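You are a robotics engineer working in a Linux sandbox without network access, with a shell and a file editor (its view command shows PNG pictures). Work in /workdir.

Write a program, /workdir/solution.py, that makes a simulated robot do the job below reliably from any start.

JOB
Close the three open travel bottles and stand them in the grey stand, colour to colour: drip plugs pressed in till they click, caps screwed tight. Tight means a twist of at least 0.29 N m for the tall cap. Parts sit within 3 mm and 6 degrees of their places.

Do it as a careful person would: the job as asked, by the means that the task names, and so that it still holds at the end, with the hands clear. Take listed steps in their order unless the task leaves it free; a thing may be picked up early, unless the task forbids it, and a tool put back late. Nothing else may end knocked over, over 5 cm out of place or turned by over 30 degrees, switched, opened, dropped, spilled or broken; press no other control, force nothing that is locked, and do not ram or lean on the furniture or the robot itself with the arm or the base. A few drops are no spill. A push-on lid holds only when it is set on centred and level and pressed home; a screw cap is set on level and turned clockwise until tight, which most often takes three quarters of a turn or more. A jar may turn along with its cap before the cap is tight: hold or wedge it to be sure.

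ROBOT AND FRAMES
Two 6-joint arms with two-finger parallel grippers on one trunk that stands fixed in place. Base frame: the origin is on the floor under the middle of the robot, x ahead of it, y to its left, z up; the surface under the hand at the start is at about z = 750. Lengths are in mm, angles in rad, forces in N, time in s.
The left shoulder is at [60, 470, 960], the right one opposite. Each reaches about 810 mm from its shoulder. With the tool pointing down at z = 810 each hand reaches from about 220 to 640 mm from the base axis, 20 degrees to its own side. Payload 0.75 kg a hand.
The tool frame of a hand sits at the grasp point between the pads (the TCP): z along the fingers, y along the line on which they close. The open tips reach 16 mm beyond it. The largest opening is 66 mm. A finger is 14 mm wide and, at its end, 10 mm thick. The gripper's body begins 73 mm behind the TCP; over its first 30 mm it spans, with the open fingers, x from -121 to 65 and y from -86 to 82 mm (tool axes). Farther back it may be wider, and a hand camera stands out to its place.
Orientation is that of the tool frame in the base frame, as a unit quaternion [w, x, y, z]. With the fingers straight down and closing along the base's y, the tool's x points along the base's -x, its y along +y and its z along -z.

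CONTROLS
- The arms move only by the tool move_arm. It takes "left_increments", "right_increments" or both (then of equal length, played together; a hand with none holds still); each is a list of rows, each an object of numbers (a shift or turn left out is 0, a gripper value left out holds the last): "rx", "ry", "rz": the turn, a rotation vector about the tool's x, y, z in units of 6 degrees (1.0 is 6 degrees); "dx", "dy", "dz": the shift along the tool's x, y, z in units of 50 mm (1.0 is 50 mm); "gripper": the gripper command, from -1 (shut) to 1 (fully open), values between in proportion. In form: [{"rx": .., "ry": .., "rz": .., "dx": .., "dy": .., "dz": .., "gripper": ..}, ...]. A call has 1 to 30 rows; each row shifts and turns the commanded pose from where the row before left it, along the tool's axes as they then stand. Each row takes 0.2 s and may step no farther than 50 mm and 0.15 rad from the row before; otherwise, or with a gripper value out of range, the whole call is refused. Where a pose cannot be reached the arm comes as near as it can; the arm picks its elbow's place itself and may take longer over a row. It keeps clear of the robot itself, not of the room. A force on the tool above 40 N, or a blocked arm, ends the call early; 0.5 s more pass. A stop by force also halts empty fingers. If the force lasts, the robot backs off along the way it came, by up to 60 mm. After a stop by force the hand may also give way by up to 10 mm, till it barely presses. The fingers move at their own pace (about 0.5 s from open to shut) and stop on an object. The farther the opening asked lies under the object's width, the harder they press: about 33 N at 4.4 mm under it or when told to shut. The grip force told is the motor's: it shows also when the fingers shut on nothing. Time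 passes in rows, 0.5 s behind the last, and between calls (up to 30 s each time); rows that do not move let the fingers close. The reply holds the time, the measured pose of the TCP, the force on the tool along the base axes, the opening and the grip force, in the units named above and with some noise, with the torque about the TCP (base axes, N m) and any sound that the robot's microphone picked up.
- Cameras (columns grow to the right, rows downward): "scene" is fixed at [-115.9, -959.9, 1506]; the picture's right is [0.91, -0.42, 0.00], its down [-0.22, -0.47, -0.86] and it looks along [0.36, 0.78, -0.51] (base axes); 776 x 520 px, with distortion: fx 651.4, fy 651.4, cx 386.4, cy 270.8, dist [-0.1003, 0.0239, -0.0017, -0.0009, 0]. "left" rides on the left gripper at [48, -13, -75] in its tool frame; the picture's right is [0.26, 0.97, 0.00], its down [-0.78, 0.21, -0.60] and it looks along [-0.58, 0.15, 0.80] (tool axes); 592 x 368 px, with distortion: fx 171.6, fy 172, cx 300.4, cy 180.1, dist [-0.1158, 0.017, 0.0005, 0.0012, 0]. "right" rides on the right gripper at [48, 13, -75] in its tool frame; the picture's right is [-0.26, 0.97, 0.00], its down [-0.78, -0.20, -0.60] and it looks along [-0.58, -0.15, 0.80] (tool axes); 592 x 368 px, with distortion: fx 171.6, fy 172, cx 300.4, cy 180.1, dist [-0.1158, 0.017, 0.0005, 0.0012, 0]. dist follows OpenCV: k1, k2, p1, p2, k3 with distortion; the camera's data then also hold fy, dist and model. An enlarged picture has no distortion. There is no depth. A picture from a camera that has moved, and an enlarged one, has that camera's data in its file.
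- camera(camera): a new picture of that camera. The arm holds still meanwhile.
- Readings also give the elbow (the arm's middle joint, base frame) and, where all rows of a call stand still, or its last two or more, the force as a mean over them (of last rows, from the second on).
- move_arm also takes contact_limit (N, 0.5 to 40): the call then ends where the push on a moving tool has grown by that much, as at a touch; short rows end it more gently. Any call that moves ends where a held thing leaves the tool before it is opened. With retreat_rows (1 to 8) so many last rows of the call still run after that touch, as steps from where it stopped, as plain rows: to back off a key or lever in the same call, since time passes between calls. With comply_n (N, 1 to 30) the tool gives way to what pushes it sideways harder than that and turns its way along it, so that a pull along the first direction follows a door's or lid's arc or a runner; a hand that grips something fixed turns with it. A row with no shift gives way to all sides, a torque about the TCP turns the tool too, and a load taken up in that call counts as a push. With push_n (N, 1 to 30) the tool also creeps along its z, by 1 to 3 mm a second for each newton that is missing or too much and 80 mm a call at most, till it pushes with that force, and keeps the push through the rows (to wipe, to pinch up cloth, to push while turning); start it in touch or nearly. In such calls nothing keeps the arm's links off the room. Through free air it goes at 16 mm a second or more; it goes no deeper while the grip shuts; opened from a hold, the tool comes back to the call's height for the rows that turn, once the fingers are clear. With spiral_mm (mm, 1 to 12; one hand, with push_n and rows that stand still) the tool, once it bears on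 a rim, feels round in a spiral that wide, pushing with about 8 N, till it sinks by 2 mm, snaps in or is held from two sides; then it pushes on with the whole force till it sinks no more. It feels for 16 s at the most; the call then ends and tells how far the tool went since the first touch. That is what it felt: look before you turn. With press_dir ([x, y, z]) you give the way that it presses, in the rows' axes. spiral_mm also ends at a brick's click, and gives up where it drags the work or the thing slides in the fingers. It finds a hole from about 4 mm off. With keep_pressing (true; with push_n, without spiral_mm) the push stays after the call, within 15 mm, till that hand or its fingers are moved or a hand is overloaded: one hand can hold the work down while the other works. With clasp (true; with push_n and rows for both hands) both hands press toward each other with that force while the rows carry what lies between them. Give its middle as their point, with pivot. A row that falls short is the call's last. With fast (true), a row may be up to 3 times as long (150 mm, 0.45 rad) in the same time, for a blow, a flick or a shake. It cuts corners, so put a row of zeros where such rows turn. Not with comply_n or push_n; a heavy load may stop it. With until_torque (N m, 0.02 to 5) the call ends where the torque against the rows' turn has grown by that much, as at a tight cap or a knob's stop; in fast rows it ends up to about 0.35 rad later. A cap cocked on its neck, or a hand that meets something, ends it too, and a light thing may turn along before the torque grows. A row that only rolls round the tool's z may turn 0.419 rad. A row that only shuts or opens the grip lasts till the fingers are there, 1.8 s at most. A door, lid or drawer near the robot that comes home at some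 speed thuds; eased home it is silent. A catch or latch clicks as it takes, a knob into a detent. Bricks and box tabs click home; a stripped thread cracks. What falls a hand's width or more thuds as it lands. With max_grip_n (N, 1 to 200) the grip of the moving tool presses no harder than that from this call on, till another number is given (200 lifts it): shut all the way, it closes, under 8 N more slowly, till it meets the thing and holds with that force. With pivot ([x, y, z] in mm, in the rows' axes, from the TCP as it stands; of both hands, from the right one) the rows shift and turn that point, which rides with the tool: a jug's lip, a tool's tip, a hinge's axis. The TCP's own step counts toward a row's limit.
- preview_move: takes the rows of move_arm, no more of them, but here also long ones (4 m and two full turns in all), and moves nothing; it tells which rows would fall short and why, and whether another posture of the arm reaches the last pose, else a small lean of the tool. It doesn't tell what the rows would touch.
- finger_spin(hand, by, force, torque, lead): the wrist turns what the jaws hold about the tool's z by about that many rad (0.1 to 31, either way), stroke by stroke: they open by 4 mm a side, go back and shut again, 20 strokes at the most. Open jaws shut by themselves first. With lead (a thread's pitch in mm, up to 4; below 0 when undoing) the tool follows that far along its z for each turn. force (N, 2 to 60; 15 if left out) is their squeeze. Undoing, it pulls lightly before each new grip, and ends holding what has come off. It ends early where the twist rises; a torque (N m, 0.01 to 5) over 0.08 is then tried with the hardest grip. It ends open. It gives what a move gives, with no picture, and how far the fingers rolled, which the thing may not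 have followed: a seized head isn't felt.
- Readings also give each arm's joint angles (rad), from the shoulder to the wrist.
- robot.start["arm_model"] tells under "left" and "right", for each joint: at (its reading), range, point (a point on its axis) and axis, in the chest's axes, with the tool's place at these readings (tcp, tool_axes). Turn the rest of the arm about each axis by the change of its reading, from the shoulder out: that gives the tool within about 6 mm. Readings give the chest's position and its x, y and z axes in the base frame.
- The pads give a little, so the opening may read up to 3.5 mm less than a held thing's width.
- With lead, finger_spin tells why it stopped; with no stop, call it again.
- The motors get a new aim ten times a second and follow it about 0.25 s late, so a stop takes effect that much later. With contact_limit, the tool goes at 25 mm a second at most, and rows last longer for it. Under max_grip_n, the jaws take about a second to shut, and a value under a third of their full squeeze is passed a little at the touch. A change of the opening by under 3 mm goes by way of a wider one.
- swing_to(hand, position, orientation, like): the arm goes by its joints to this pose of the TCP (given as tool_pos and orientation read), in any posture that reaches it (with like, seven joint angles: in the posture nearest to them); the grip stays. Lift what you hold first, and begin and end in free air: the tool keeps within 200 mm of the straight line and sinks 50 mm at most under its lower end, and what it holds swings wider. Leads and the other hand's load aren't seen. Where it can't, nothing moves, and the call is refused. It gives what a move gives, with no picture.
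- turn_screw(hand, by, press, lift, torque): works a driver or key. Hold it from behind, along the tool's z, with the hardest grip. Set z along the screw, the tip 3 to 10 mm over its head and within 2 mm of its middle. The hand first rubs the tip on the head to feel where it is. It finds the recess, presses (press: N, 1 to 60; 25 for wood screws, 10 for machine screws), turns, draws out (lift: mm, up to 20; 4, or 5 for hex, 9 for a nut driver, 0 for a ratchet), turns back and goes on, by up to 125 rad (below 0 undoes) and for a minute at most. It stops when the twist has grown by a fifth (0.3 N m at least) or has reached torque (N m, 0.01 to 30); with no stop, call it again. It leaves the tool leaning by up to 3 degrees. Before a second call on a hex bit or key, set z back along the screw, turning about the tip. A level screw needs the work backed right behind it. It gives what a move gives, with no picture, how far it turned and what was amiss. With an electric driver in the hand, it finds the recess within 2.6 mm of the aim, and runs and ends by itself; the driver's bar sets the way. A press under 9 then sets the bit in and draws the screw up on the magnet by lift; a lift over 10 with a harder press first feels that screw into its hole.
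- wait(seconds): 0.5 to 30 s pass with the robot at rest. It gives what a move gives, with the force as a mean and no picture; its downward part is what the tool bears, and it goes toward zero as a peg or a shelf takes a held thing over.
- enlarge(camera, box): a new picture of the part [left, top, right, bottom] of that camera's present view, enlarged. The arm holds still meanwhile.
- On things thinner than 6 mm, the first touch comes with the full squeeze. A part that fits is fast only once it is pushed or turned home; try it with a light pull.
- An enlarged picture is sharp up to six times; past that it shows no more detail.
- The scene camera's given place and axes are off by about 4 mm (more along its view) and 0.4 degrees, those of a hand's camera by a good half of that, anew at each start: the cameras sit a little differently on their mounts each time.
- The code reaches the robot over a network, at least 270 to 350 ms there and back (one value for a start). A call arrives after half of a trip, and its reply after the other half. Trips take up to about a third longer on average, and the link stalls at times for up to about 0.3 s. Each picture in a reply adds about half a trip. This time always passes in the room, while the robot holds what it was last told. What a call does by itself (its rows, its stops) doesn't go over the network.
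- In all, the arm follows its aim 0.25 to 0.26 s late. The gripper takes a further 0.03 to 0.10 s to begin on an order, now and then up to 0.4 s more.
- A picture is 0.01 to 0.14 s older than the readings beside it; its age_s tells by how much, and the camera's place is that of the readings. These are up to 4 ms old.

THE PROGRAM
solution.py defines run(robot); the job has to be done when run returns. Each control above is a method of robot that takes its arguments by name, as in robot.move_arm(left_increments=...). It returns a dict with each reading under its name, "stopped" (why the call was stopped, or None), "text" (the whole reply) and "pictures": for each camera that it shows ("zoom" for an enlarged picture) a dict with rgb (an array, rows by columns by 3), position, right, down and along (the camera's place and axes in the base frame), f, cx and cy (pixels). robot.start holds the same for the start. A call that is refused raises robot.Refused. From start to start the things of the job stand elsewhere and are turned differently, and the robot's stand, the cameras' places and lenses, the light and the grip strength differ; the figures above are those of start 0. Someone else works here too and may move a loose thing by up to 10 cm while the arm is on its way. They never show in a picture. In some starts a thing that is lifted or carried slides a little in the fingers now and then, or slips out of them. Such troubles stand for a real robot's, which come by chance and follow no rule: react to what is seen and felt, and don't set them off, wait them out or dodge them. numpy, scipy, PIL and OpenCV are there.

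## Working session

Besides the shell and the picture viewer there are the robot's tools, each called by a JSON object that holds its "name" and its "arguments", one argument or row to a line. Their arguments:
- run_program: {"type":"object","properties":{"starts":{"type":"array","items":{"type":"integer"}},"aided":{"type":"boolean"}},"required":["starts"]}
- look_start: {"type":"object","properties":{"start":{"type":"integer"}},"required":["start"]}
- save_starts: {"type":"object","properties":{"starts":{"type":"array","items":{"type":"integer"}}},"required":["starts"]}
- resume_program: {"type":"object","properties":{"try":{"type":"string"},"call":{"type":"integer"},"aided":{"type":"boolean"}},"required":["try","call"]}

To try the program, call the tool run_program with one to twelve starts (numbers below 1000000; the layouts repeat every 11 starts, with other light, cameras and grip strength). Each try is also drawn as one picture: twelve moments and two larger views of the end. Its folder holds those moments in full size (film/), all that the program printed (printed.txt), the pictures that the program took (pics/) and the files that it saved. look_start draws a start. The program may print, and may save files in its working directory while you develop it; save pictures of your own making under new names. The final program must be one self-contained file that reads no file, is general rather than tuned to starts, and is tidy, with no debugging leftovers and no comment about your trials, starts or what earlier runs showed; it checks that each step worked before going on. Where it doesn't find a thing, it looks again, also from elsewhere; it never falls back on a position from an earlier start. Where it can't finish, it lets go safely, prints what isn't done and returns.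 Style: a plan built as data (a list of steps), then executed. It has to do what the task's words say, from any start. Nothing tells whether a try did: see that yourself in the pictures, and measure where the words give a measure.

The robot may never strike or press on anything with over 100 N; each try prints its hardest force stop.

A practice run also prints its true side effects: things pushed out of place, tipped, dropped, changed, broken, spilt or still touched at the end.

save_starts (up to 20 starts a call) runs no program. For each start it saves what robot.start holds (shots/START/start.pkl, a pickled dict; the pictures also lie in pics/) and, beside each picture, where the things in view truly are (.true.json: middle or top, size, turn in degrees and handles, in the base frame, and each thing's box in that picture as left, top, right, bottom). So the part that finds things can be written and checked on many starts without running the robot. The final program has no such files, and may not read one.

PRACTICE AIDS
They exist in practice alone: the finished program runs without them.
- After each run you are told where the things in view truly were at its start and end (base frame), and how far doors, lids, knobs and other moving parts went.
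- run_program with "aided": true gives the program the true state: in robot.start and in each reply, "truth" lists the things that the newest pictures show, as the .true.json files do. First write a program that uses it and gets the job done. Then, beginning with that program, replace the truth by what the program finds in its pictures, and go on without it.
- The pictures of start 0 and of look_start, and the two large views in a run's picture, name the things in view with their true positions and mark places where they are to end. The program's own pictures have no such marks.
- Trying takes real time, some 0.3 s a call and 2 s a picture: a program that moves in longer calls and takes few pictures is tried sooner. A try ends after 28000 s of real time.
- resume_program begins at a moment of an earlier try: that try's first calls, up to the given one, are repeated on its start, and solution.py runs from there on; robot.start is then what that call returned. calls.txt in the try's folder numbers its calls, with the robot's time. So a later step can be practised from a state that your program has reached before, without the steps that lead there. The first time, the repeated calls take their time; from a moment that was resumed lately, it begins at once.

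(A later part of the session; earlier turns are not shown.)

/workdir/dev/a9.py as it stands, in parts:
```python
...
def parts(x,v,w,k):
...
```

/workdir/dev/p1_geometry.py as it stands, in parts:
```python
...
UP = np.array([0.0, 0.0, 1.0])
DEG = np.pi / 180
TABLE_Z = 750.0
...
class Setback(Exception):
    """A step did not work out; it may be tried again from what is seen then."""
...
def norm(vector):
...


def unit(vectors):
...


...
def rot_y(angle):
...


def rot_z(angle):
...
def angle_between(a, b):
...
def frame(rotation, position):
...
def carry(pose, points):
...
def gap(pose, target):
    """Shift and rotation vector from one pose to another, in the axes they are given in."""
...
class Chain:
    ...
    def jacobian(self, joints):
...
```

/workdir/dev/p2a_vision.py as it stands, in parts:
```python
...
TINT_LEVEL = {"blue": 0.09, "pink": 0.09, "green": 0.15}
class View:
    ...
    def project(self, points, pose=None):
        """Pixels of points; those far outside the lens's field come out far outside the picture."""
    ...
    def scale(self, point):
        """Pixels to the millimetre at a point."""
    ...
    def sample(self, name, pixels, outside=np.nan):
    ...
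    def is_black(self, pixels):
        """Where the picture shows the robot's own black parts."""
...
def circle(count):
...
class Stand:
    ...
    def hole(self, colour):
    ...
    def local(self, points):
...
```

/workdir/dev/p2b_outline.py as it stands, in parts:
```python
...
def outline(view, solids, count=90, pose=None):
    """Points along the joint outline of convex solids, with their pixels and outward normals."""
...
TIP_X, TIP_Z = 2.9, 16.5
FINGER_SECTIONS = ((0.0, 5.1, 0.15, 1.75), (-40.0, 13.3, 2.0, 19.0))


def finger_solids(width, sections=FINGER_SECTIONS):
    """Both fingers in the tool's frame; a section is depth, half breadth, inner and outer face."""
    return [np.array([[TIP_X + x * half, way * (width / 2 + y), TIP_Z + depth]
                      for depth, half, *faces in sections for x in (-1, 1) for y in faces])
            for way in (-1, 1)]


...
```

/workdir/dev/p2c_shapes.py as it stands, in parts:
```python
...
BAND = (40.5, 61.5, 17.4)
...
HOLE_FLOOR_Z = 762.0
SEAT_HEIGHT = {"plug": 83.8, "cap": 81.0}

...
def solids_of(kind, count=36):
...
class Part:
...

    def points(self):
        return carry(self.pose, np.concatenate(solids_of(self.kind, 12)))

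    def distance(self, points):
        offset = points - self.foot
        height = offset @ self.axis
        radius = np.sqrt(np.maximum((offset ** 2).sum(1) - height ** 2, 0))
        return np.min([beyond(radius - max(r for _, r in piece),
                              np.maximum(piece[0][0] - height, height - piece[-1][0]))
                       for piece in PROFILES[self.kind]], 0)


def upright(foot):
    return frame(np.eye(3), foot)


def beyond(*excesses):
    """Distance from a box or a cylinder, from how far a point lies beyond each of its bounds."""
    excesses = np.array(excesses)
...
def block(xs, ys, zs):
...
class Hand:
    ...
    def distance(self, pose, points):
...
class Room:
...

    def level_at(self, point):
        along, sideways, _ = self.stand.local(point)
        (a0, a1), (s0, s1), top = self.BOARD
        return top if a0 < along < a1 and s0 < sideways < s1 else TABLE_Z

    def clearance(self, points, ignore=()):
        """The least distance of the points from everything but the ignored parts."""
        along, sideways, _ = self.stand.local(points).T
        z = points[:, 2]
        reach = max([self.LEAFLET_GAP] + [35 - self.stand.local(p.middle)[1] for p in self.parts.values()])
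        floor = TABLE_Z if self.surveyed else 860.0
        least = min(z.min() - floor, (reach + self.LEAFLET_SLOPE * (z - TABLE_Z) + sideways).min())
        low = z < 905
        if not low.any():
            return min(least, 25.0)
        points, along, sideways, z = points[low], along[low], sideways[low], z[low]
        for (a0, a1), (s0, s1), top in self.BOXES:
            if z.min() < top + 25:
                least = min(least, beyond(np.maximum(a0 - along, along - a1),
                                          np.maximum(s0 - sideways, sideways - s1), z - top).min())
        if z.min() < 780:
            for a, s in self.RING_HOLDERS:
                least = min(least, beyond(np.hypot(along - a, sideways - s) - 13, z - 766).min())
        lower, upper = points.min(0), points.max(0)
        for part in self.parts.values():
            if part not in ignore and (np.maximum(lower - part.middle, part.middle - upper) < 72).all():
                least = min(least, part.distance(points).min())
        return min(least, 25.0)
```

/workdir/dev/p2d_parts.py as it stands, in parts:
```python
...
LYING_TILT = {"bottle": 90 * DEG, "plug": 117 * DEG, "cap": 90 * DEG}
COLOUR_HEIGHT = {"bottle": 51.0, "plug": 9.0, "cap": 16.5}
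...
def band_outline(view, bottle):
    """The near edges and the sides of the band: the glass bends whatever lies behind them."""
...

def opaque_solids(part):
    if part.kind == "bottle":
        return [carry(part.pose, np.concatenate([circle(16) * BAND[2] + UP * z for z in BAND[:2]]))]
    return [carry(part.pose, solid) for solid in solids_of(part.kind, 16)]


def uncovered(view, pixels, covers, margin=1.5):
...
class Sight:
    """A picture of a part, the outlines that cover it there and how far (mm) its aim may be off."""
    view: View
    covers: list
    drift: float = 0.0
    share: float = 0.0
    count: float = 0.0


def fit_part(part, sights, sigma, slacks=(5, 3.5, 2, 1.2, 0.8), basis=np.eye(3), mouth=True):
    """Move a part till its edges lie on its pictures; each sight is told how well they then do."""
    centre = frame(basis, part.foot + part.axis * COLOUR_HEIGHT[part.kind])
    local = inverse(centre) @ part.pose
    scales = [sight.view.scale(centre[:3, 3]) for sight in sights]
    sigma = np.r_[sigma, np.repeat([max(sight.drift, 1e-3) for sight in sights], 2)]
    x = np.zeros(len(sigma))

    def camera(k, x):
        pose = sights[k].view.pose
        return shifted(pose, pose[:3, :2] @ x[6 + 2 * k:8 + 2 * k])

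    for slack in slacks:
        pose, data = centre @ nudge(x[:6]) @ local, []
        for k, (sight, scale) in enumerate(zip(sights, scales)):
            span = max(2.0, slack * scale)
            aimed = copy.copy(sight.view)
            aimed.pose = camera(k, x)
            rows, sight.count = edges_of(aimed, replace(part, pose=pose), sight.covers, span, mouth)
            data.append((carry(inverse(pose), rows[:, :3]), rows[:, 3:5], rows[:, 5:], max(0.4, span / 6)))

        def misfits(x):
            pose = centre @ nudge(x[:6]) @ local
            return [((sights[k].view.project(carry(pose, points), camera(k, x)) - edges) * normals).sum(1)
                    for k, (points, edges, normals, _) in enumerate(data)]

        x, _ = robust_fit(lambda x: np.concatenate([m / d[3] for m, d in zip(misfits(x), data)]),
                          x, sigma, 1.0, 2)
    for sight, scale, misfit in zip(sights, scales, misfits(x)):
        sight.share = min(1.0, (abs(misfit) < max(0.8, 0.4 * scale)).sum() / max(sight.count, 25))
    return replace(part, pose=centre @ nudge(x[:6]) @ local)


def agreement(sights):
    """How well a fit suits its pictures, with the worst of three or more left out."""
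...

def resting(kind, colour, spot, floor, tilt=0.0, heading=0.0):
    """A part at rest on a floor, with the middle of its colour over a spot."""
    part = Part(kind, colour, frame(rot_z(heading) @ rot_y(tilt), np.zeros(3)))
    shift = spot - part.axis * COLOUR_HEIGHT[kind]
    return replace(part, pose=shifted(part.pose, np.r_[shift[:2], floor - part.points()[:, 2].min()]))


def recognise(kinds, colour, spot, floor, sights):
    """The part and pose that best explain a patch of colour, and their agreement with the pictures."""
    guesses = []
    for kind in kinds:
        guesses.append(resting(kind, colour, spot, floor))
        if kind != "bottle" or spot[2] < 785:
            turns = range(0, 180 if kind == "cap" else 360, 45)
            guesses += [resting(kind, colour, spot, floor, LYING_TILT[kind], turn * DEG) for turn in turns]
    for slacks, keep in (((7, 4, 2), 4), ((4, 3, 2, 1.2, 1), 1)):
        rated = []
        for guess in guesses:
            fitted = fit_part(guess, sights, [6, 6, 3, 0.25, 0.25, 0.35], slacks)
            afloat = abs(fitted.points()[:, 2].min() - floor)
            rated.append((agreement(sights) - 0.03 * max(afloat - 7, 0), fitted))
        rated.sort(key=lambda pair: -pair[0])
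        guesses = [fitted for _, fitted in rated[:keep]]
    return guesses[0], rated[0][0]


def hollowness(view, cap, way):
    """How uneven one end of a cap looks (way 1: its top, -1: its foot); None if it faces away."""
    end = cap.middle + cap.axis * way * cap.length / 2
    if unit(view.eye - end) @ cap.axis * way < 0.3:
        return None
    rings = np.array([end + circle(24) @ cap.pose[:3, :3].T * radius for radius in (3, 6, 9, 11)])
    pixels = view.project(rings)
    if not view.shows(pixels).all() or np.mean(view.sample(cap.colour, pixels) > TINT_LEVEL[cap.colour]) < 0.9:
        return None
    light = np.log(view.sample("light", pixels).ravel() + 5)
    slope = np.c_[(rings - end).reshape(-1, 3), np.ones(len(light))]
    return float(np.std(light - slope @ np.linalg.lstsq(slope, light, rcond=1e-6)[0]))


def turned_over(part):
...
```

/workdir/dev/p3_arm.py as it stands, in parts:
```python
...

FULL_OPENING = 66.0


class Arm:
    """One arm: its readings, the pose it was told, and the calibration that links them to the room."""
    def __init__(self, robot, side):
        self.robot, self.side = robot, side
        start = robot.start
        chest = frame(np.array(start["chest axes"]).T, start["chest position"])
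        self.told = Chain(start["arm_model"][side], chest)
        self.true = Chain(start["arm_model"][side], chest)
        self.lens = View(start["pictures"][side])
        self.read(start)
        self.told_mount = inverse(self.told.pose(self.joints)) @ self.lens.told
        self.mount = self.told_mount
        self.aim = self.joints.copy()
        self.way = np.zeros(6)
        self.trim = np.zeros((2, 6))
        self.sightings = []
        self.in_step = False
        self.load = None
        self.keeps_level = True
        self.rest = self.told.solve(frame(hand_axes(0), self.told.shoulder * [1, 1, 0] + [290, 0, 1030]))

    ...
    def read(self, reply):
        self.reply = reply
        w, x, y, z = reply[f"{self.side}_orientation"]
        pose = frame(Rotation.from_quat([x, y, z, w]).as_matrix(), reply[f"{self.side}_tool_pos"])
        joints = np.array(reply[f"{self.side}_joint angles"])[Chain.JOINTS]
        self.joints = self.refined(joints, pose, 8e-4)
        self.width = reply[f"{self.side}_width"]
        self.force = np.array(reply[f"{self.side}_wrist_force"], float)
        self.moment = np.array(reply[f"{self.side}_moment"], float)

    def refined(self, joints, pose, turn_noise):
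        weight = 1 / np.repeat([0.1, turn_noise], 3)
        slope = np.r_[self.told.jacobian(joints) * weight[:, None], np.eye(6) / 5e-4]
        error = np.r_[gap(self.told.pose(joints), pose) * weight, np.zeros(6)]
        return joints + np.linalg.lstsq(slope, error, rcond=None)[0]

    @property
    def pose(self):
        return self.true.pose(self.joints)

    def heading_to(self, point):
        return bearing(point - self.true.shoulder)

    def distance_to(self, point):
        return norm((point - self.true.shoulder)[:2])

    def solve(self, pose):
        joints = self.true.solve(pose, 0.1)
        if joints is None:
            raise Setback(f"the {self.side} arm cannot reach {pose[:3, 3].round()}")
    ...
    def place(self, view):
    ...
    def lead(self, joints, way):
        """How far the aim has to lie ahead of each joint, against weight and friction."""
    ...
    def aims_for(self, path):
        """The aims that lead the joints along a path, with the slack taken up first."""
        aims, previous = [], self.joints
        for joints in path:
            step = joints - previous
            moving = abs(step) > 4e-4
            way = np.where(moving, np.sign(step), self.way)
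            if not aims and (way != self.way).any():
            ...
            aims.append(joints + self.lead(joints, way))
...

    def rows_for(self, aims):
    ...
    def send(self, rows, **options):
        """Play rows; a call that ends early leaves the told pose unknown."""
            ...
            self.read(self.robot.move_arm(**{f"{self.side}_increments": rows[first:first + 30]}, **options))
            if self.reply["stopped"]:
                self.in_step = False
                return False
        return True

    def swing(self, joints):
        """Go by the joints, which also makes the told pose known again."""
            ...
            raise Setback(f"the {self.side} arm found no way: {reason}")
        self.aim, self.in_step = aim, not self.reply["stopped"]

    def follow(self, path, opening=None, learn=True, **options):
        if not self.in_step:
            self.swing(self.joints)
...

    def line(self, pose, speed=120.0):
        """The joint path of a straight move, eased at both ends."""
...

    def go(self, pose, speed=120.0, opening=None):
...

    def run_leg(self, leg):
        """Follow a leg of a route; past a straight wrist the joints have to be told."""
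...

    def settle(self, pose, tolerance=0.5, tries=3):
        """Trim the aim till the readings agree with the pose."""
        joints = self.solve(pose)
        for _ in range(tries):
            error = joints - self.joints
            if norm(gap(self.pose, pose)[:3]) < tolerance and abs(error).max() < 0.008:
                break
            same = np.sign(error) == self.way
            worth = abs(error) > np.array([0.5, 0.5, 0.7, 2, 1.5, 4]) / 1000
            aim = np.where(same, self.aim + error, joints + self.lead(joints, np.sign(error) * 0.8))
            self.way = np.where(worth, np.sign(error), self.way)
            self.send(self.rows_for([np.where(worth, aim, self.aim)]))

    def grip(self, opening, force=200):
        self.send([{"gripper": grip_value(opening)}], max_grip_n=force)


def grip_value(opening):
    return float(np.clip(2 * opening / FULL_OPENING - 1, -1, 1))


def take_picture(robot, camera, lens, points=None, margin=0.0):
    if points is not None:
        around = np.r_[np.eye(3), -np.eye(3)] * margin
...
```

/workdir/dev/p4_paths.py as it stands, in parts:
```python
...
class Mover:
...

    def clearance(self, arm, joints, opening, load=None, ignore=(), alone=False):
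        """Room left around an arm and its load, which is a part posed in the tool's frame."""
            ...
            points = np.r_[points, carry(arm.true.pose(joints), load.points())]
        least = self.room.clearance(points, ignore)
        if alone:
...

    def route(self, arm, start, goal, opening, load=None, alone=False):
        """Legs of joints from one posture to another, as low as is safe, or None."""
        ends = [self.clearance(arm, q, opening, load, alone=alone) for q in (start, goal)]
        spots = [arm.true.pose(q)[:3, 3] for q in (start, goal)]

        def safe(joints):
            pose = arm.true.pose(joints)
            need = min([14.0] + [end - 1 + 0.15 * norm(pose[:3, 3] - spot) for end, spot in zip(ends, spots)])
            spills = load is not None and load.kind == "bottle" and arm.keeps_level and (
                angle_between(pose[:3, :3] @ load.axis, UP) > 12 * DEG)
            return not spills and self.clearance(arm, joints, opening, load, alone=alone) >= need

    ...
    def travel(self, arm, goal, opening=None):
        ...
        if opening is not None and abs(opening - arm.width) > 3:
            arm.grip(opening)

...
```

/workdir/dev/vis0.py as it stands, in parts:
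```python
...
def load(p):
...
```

View /workdir/pics/a.png

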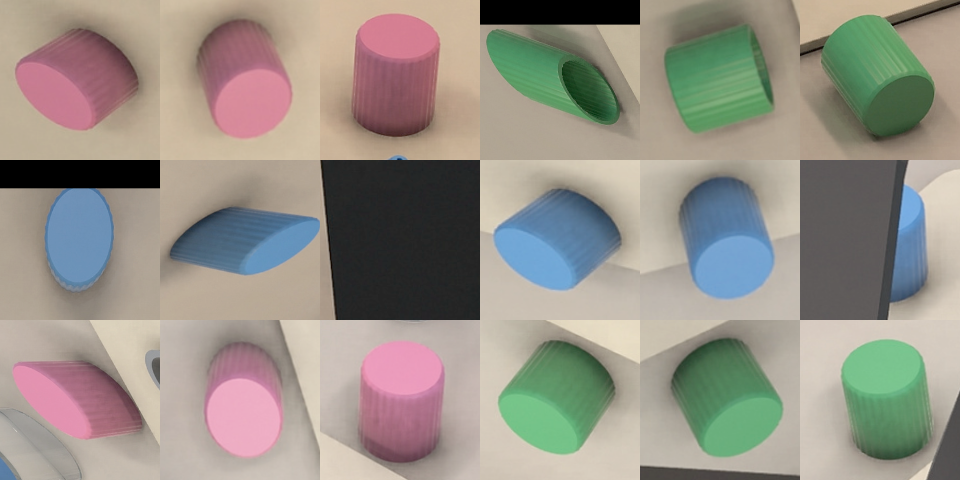

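```bash
cd /workdir/dev; mkdir -p old; cp p*.py old/; python3 - <<'E'
import re
def sub(f,a,b,n=1):
    s=open(f).read(); assert s.count(a)>=1,(f,a); open(f,'w').write(s.replace(a,b,n))

# ---- outlines
sub('p2b_outline.py','''FINGER_SECTIONS = ((0.0, 5.1, 0.15, 1.75), (-40.0, 13.3, 2.0, 19.0))
''','''FINGER_END = ((0.0, 5.1, 0.15, 1.75), (-40.0, 13.3, 2.0, 19.0))
FINGER_ROOT = (FINGER_END[1], (-80.0, 24.0, 2.0, 34.0))
''')
sub('p2b_outline.py','sections=FINGER_SECTIONS','sections=FINGER_END')

# ---- shapes
sub('p2c_shapes.py','''    @property
    def length(self):''','''    @property
    def key(self):
        return self.kind, self.colour

    @property
    def length(self):''')
sub('p2c_shapes.py','''    def points(self):
        return carry(self.pose, np.concatenate(solids_of(self.kind, 12)))
''','''    def points(self):
        return carry(self.pose, np.concatenate(solids_of(self.kind, 12)))

    def moved(self, change):
        return replace(self, pose=change @ self.pose)

    def shifted(self, shift):
        return replace(self, pose=shifted(self.pose, shift))

    def set_on(self, floor):
        return self.shifted(UP * (floor - self.points()[:, 2].min()))

    def stood_up(self):
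        return replace(self, pose=upright(self.middle - UP * self.length / 2))

    def turned_over(self):
        return replace(self, pose=self.pose @ frame(rot_y(np.pi), UP * self.length))
''')
s=open('p2c_shapes.py').read()
i=s.index('    def level_at(self, point):')
s=s[:i]+'''    def level_at(self, point):
        along, sideways, _ = self.stand.local(point)
        (a0, a1), (s0, s1), top = self.BOARD
        return top if a0 < along < a1 and s0 < sideways < s1 else TABLE_Z

    def is_flat(self, point, radius):
        return len({self.level_at(point + way * radius) for way in circle(8)}) == 1

    def is_loose(self, part):
        along, sideways, _ = self.stand.local(part.middle)
        return abs(along) > 95 or abs(sideways) > 31

    def seat(self, kind, colour):
        """A part as it sits when it has been put in its place."""
        foot = np.r_[self.stand.hole(colour)[:2], HOLE_FLOOR_Z]
        bottle = self.parts.get(("bottle", colour))
        if kind != "bottle" and bottle is not None and not self.is_loose(bottle):
            foot[:2] = (bottle.foot + bottle.axis * bottle.length)[:2]
        return Part(kind, colour, upright(foot + UP * SEAT_HEIGHT[kind]))

    def fixed_clearance(self, points):
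        """The least distance of the points from the furniture, counted up to 25 mm."""
        along, sideways, _ = self.stand.local(points).T
        z = points[:, 2]
        reach = max([self.LEAFLET_GAP] + [35 - self.stand.local(p.middle)[1] for p in self.parts.values()])
        floor = TABLE_Z if self.surveyed else 860.0
        least = min(25.0, z.min() - floor, (reach + self.LEAFLET_SLOPE * (z - TABLE_Z) + sideways).min())
        for (a0, a1), (s0, s1), top in self.BOXES:
            low = z < top + 25
            if low.any():
                a, s = along[low], sideways[low]
                least = min(least, beyond(np.maximum(a0 - a, a - a1), np.maximum(s0 - s, s - s1), z[low] - top).min())
        low = z < 780
        for a, s in self.RING_HOLDERS if low.any() else ():
            least = min(least, beyond(np.hypot(along[low] - a, sideways[low] - s) - 13, z[low] - 766).min())
        return least

    def gaps(self, points, ignore=None):
        """The distances of the points from the parts near them."""
        gaps = {}
        for part in self.parts.values():
            near = points[(abs(points - part.middle) < part.length / 2 + 30).all(1)]
            if part.key != ignore and len(near):
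                gaps[part] = part.distance(near).min()
        return gaps

    def clearance(self, points):
        return min([self.fixed_clearance(points), *self.gaps(points).values()])
'''
s=s.replace('SEAT_HEIGHT = {"plug": 83.8, "cap": 81.0}','SEAT_HEIGHT = {"bottle": 0.0, "plug": 83.8, "cap": 81.0}\nTIGHT_HEIGHT = 77.5')
open('p2c_shapes.py','w').write(s)

# ---- parts in pictures
sub('p2d_parts.py','''def opaque_solids(part):''','''def part_outline(view, part):
    if part.kind == "bottle":
        return band_outline(view, part)
    return outline(view, [carry(part.pose, solid) for solid in solids_of(part.kind)])


def colour_middle(part):
    return part.foot + part.axis * COLOUR_HEIGHT[part.kind]


def opaque_solids(part):''')
sub('p2d_parts.py','''    if part.kind == "bottle":
        points, pixels, normals = band_outline(view, part)
    else:
        points, pixels, normals = outline(view, [carry(part.pose, s) for s in solids_of(part.kind)])
    edges,''','''    points, pixels, normals = part_outline(view, part)
    edges,''')
sub('p2d_parts.py','''    count: float = 0.0

''','''    count: float = 0.0
    fitted_pose: np.ndarray = None

    def tint(self, colour, points):
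        """How fully points show a colour (0 to 1), and which of them are in plain view."""
        pixels = self.view.project(points)
        plain = uncovered(self.view, pixels, self.covers) & ~self.view.is_black(pixels)
        return np.clip(2 * self.view.sample(colour, pixels, 0) / TINT_LEVEL[colour] - 1, 0, 1), plain

    def near_side(self, kind, points):
        """Where colour shows for parts at these points: a bottle has it on its wall only."""
        return points + unit((self.view.eye - points) * [1, 1, 0]) * (BAND[2] if kind == "bottle" else 0)

    def shows(self, part):
        """Whether a part is where it is thought to be, or None if that place is hidden."""
        spot = self.near_side(part.kind, colour_middle(part))
        tint, plain = self.tint(part.colour, spot + block(*[(-3, 0, 3)] * 3))
        return tint[plain].mean() > 0.4 if plain.mean() > 0.7 else None


def slid_into_place(part, sights, reach):
    """The part, shifted level to where the pictures have its colour inside its outline only."""
    ticks = np.arange(-reach, reach + 1, 3.0)
    shifts = block(ticks, ticks, [0])
    score = -0.2 * np.linalg.norm(shifts, axis=1)
    for view in (sight.view for sight in sights):
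        points, _, normals = part_outline(view, part)
        pixels, step = view.project(points + shifts[:, None]), normals * 2.5 * view.scale(part.middle)
        for way in (-1, 1):
            tint = view.sample(part.colour, pixels + way * step, 0) / TINT_LEVEL[part.colour]
            score -= way * np.clip(2 * tint - 1, 0, 1).sum(1)
    return part.shifted(shifts[score.argmax()])

''')
sub('p2d_parts.py','centre = frame(basis, part.foot + part.axis * COLOUR_HEIGHT[part.kind])','centre = frame(basis, colour_middle(part))')
sub('p2d_parts.py','''    for sight, scale, misfit in zip(sights, scales, misfits(x)):
''','''    for k, (sight, scale, misfit) in enumerate(zip(sights, scales, misfits(x))):
        sight.fitted_pose = camera(k, x)
''')
s=open('p2d_parts.py').read()
i=s.index('def resting(')
s=s[:i]+'''def resting(kind, colour, spot, floor, tilt=0.0, heading=0.0):
    """A part at rest on a floor, with the middle of its colour over a spot."""
    part = Part(kind, colour, frame(rot_z(heading) @ rot_y(tilt), np.zeros(3)))
    return part.shifted(spot - colour_middle(part)).set_on(floor)


def recognise(kinds, colour, spot, floor, sights):
    """The part and pose that best explain a patch of colour, and their agreement with the pictures."""
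    guesses = []
    for kind in kinds:
        standing = resting(kind, colour, spot, floor)
        guesses.append(slid_into_place(standing, sights, 18) if kind == "bottle" else standing)
        if kind != "bottle" or spot[2] < 785:
            turns = range(0, 180 if kind == "cap" else 360, 45)
            guesses += [resting(kind, colour, spot, floor, LYING_TILT[kind], turn * DEG) for turn in turns]
    for slacks, keep in (((7, 4, 2), 4), ((4, 3, 2, 1.2, 1), 1)):
        rated = []
        for guess in guesses:
            sway = 0.02 if guess.kind == "bottle" else 0.25
            fitted = fit_part(guess, sights, [6, 6, 3, sway, sway, 0.35], slacks)
            afloat = abs(fitted.points()[:, 2].min() - floor)
            rated.append((agreement(sights) - 0.03 * max(afloat - 7, 0), fitted))
        rated.sort(key=lambda pair: -pair[0])
        guesses = [fitted for _, fitted in rated[:keep]]
    return guesses[0], rated[0][0]


def top_looks_closed(sight, cap):
    """Whether the end of a cap that a picture shows agrees with its pose; None if neither end shows."""
    view = sight.view
    facing = unit(view.eye - cap.middle) @ cap.axis
    end = cap.middle + cap.axis * np.sign(facing) * cap.length / 2
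    rings = np.concatenate([end + circle(24) @ cap.pose[:3, :3].T * radius for radius in (3, 6, 8, 10)])
    pixels = view.project(rings, sight.fitted_pose)
    if abs(facing) < 0.45 or sight.share < 0.6 or not uncovered(view, pixels, sight.covers).all() or (
            np.mean(view.sample(cap.colour, pixels) > TINT_LEVEL[cap.colour]) < 0.9):
        return None
    light = np.log(view.sample("light", pixels) + 5)
    slope = np.c_[rings - end, np.ones(len(light))]
    unevenness = np.std(light - slope @ np.linalg.lstsq(slope, light, rcond=1e-6)[0])
    return None if 0.025 < unevenness < 0.05 else (unevenness < 0.03) == (facing > 0)


def colour_spots(sights, kind, colour, stand, height):
    """Places at one height where several pictures agree on a colour, the clearest first."""
    cell = 3.0
    along, sideways = np.meshgrid(np.arange(-430, 411, cell), np.arange(-315, 191, cell))
    ground = np.stack([along, sideways, 0 * along], -1) @ rot_z(stand.heading).T + stand.centre
    ground[..., 2] = height
    votes, voters = 0, 0
    for sight in sights:
        tint, plain = sight.tint(colour, sight.near_side(kind, ground))
        votes, voters = votes + tint * plain, voters + plain
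    share = np.float32(np.clip(votes - 1, 0, None) / np.maximum(voters - 1, 1))
    share[(abs(along) < 95) & (abs(sideways) < 31)] = 0
    share = cv2.GaussianBlur(share, (0, 0), 5 / cell) * np.where(sideways < -265, 0.5, 1)
    tops = np.argwhere((share == cv2.dilate(share, np.ones((9, 9)))) & (share > 0.2))
    return [ground[tuple(top)] for top in sorted(tops, key=lambda top: -share[tuple(top)])]
'''
open('p2d_parts.py','w').write(s)

# ---- arm
sub('p3_arm.py','''FULL_OPENING = 66.0
''','''FULL_OPENING = 66.0
JOINT_STIFFNESS = np.array([65.0, 235.0, 190.0, 25.0, 100.0, 25.0]) * 1000
JOINT_TOLERANCE = np.array([0.4, 0.4, 0.6, 1.5, 1.2, 3.0]) / 1000
''')
sub('p3_arm.py','''        self.read(start)
''','''        self.heard = ""
        self.read(start)
''')
sub('p3_arm.py','''        self.load = None
        self.keeps_level = True
''','''        self.load = None
        self.opening = FULL_OPENING
''')
sub('p3_arm.py','''        self.reply = reply
''','''        self.reply = reply
        self.heard += str(reply.get("heard") or "")
''')
sub('p3_arm.py','moving = abs(step) > 4e-4','moving = abs(step) > JOINT_TOLERANCE')
s=open('p3_arm.py').read()
i=s.index('    def follow('); j=s.index('    def line(')
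s=s[:i]+'''    def follow(self, path, learn=0.7, push=0.0):
        """Follow joints, pushing down with a force; in free air, learn from the error that is left."""
        if not self.in_step:
            self.swing(self.joints)
        aims = self.aims_for(path)
        if push:
            aims = aims[-len(path):] - self.told.jacobian(path[-1])[2] * push / JOINT_STIFFNESS
        if not self.send(self.rows_for(aims)):
            raise Setback(f"the {self.side} arm was stopped: {self.reply['stopped']}")
        error = np.clip(path[-1] - self.joints, -0.005, 0.005)
        self.trim = np.clip(self.trim + learn * error * [self.way > 0, self.way < 0], -0.012, 0.012)

'''+s[j:]
i=s.index('    def go('); j=s.index('    def run_leg(')
s=s[:i]+'''    def go(self, pose, speed=120.0, learn=0.7):
        self.follow(self.line(pose, speed), learn)

'''+s[j:]
i=s.index('    def settle('); j=s.index('def take_picture(')
s=s[:i]+'''    def settle(self, pose, tolerance=0.5, tries=3):
        """Trim the aim till the readings agree with the pose."""
        for _ in range(tries):
            error = gap(self.pose, pose)
            if norm(error[:3]) < tolerance and norm(error[3:]) < 0.012:
                break
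            self.follow([self.solve(pose)], 0.9)

    def relax(self):
        """Stop pushing and twisting, so that the hand stays put when it lets go."""
        if self.in_step:
            self.way = np.zeros(6)
            self.send(self.rows_for([self.joints + self.lead(self.joints, self.way)] * 2))

    def open(self, opening):
        self.opening = opening
        self.send([{"gripper": 2 * opening / FULL_OPENING - 1}])

    def shut(self):
        self.send([{"gripper": -1.0}, {}])


'''+s[j:]
s=s.replace('''                if self.reply["stopped"]:
                    break
        if self.reply["stopped"]:
            raise Setback(f"the {self.side} arm was stopped: {self.reply['stopped']}")
''','')
s=s.replace('''        self.aim, self.in_step = aim, not self.reply["stopped"]
''','''        self.aim, self.in_step = aim, not self.reply["stopped"]
        if not self.in_step:
            raise Setback(f"the {self.side} arm was stopped: {self.reply['stopped']}")
''')
open('p3_arm.py','w').write(s)

# ---- paths
sub('p4_paths.py','load=None, ignore=(), alone=False','load=None, alone=False')
sub('p4_paths.py','self.room.clearance(points, ignore)','self.room.clearance(points)')
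sub('p4_paths.py','''            spills = load is not None and load.kind == "bottle" and arm.keeps_level and (
                angle_between(pose[:3, :3] @ load.axis, UP) > 12 * DEG)
''','''            spills = load is not None and load.kind == "bottle" and load.moved(pose).tilt > most_tilt
''')
sub('p4_paths.py','''        spots = [arm.true.pose(q)[:3, 3] for q in (start, goal)]
''','''        spots = [arm.true.pose(q)[:3, 3] for q in (start, goal)]
        most_tilt = load and max(load.moved(arm.true.pose(q)).tilt for q in (start, goal)) + 10 * DEG
''')
sub('p4_paths.py','arm.grip(opening)','arm.open(opening)')
E
grep -n "grip(" p*.py
```

```text
p5_eyes.py:56:        arm.grip(36)
p5_eyes.py:70:                    arm.grip(FULL_OPENING)
p5_eyes.py:73:        arm.grip(FULL_OPENING)
```

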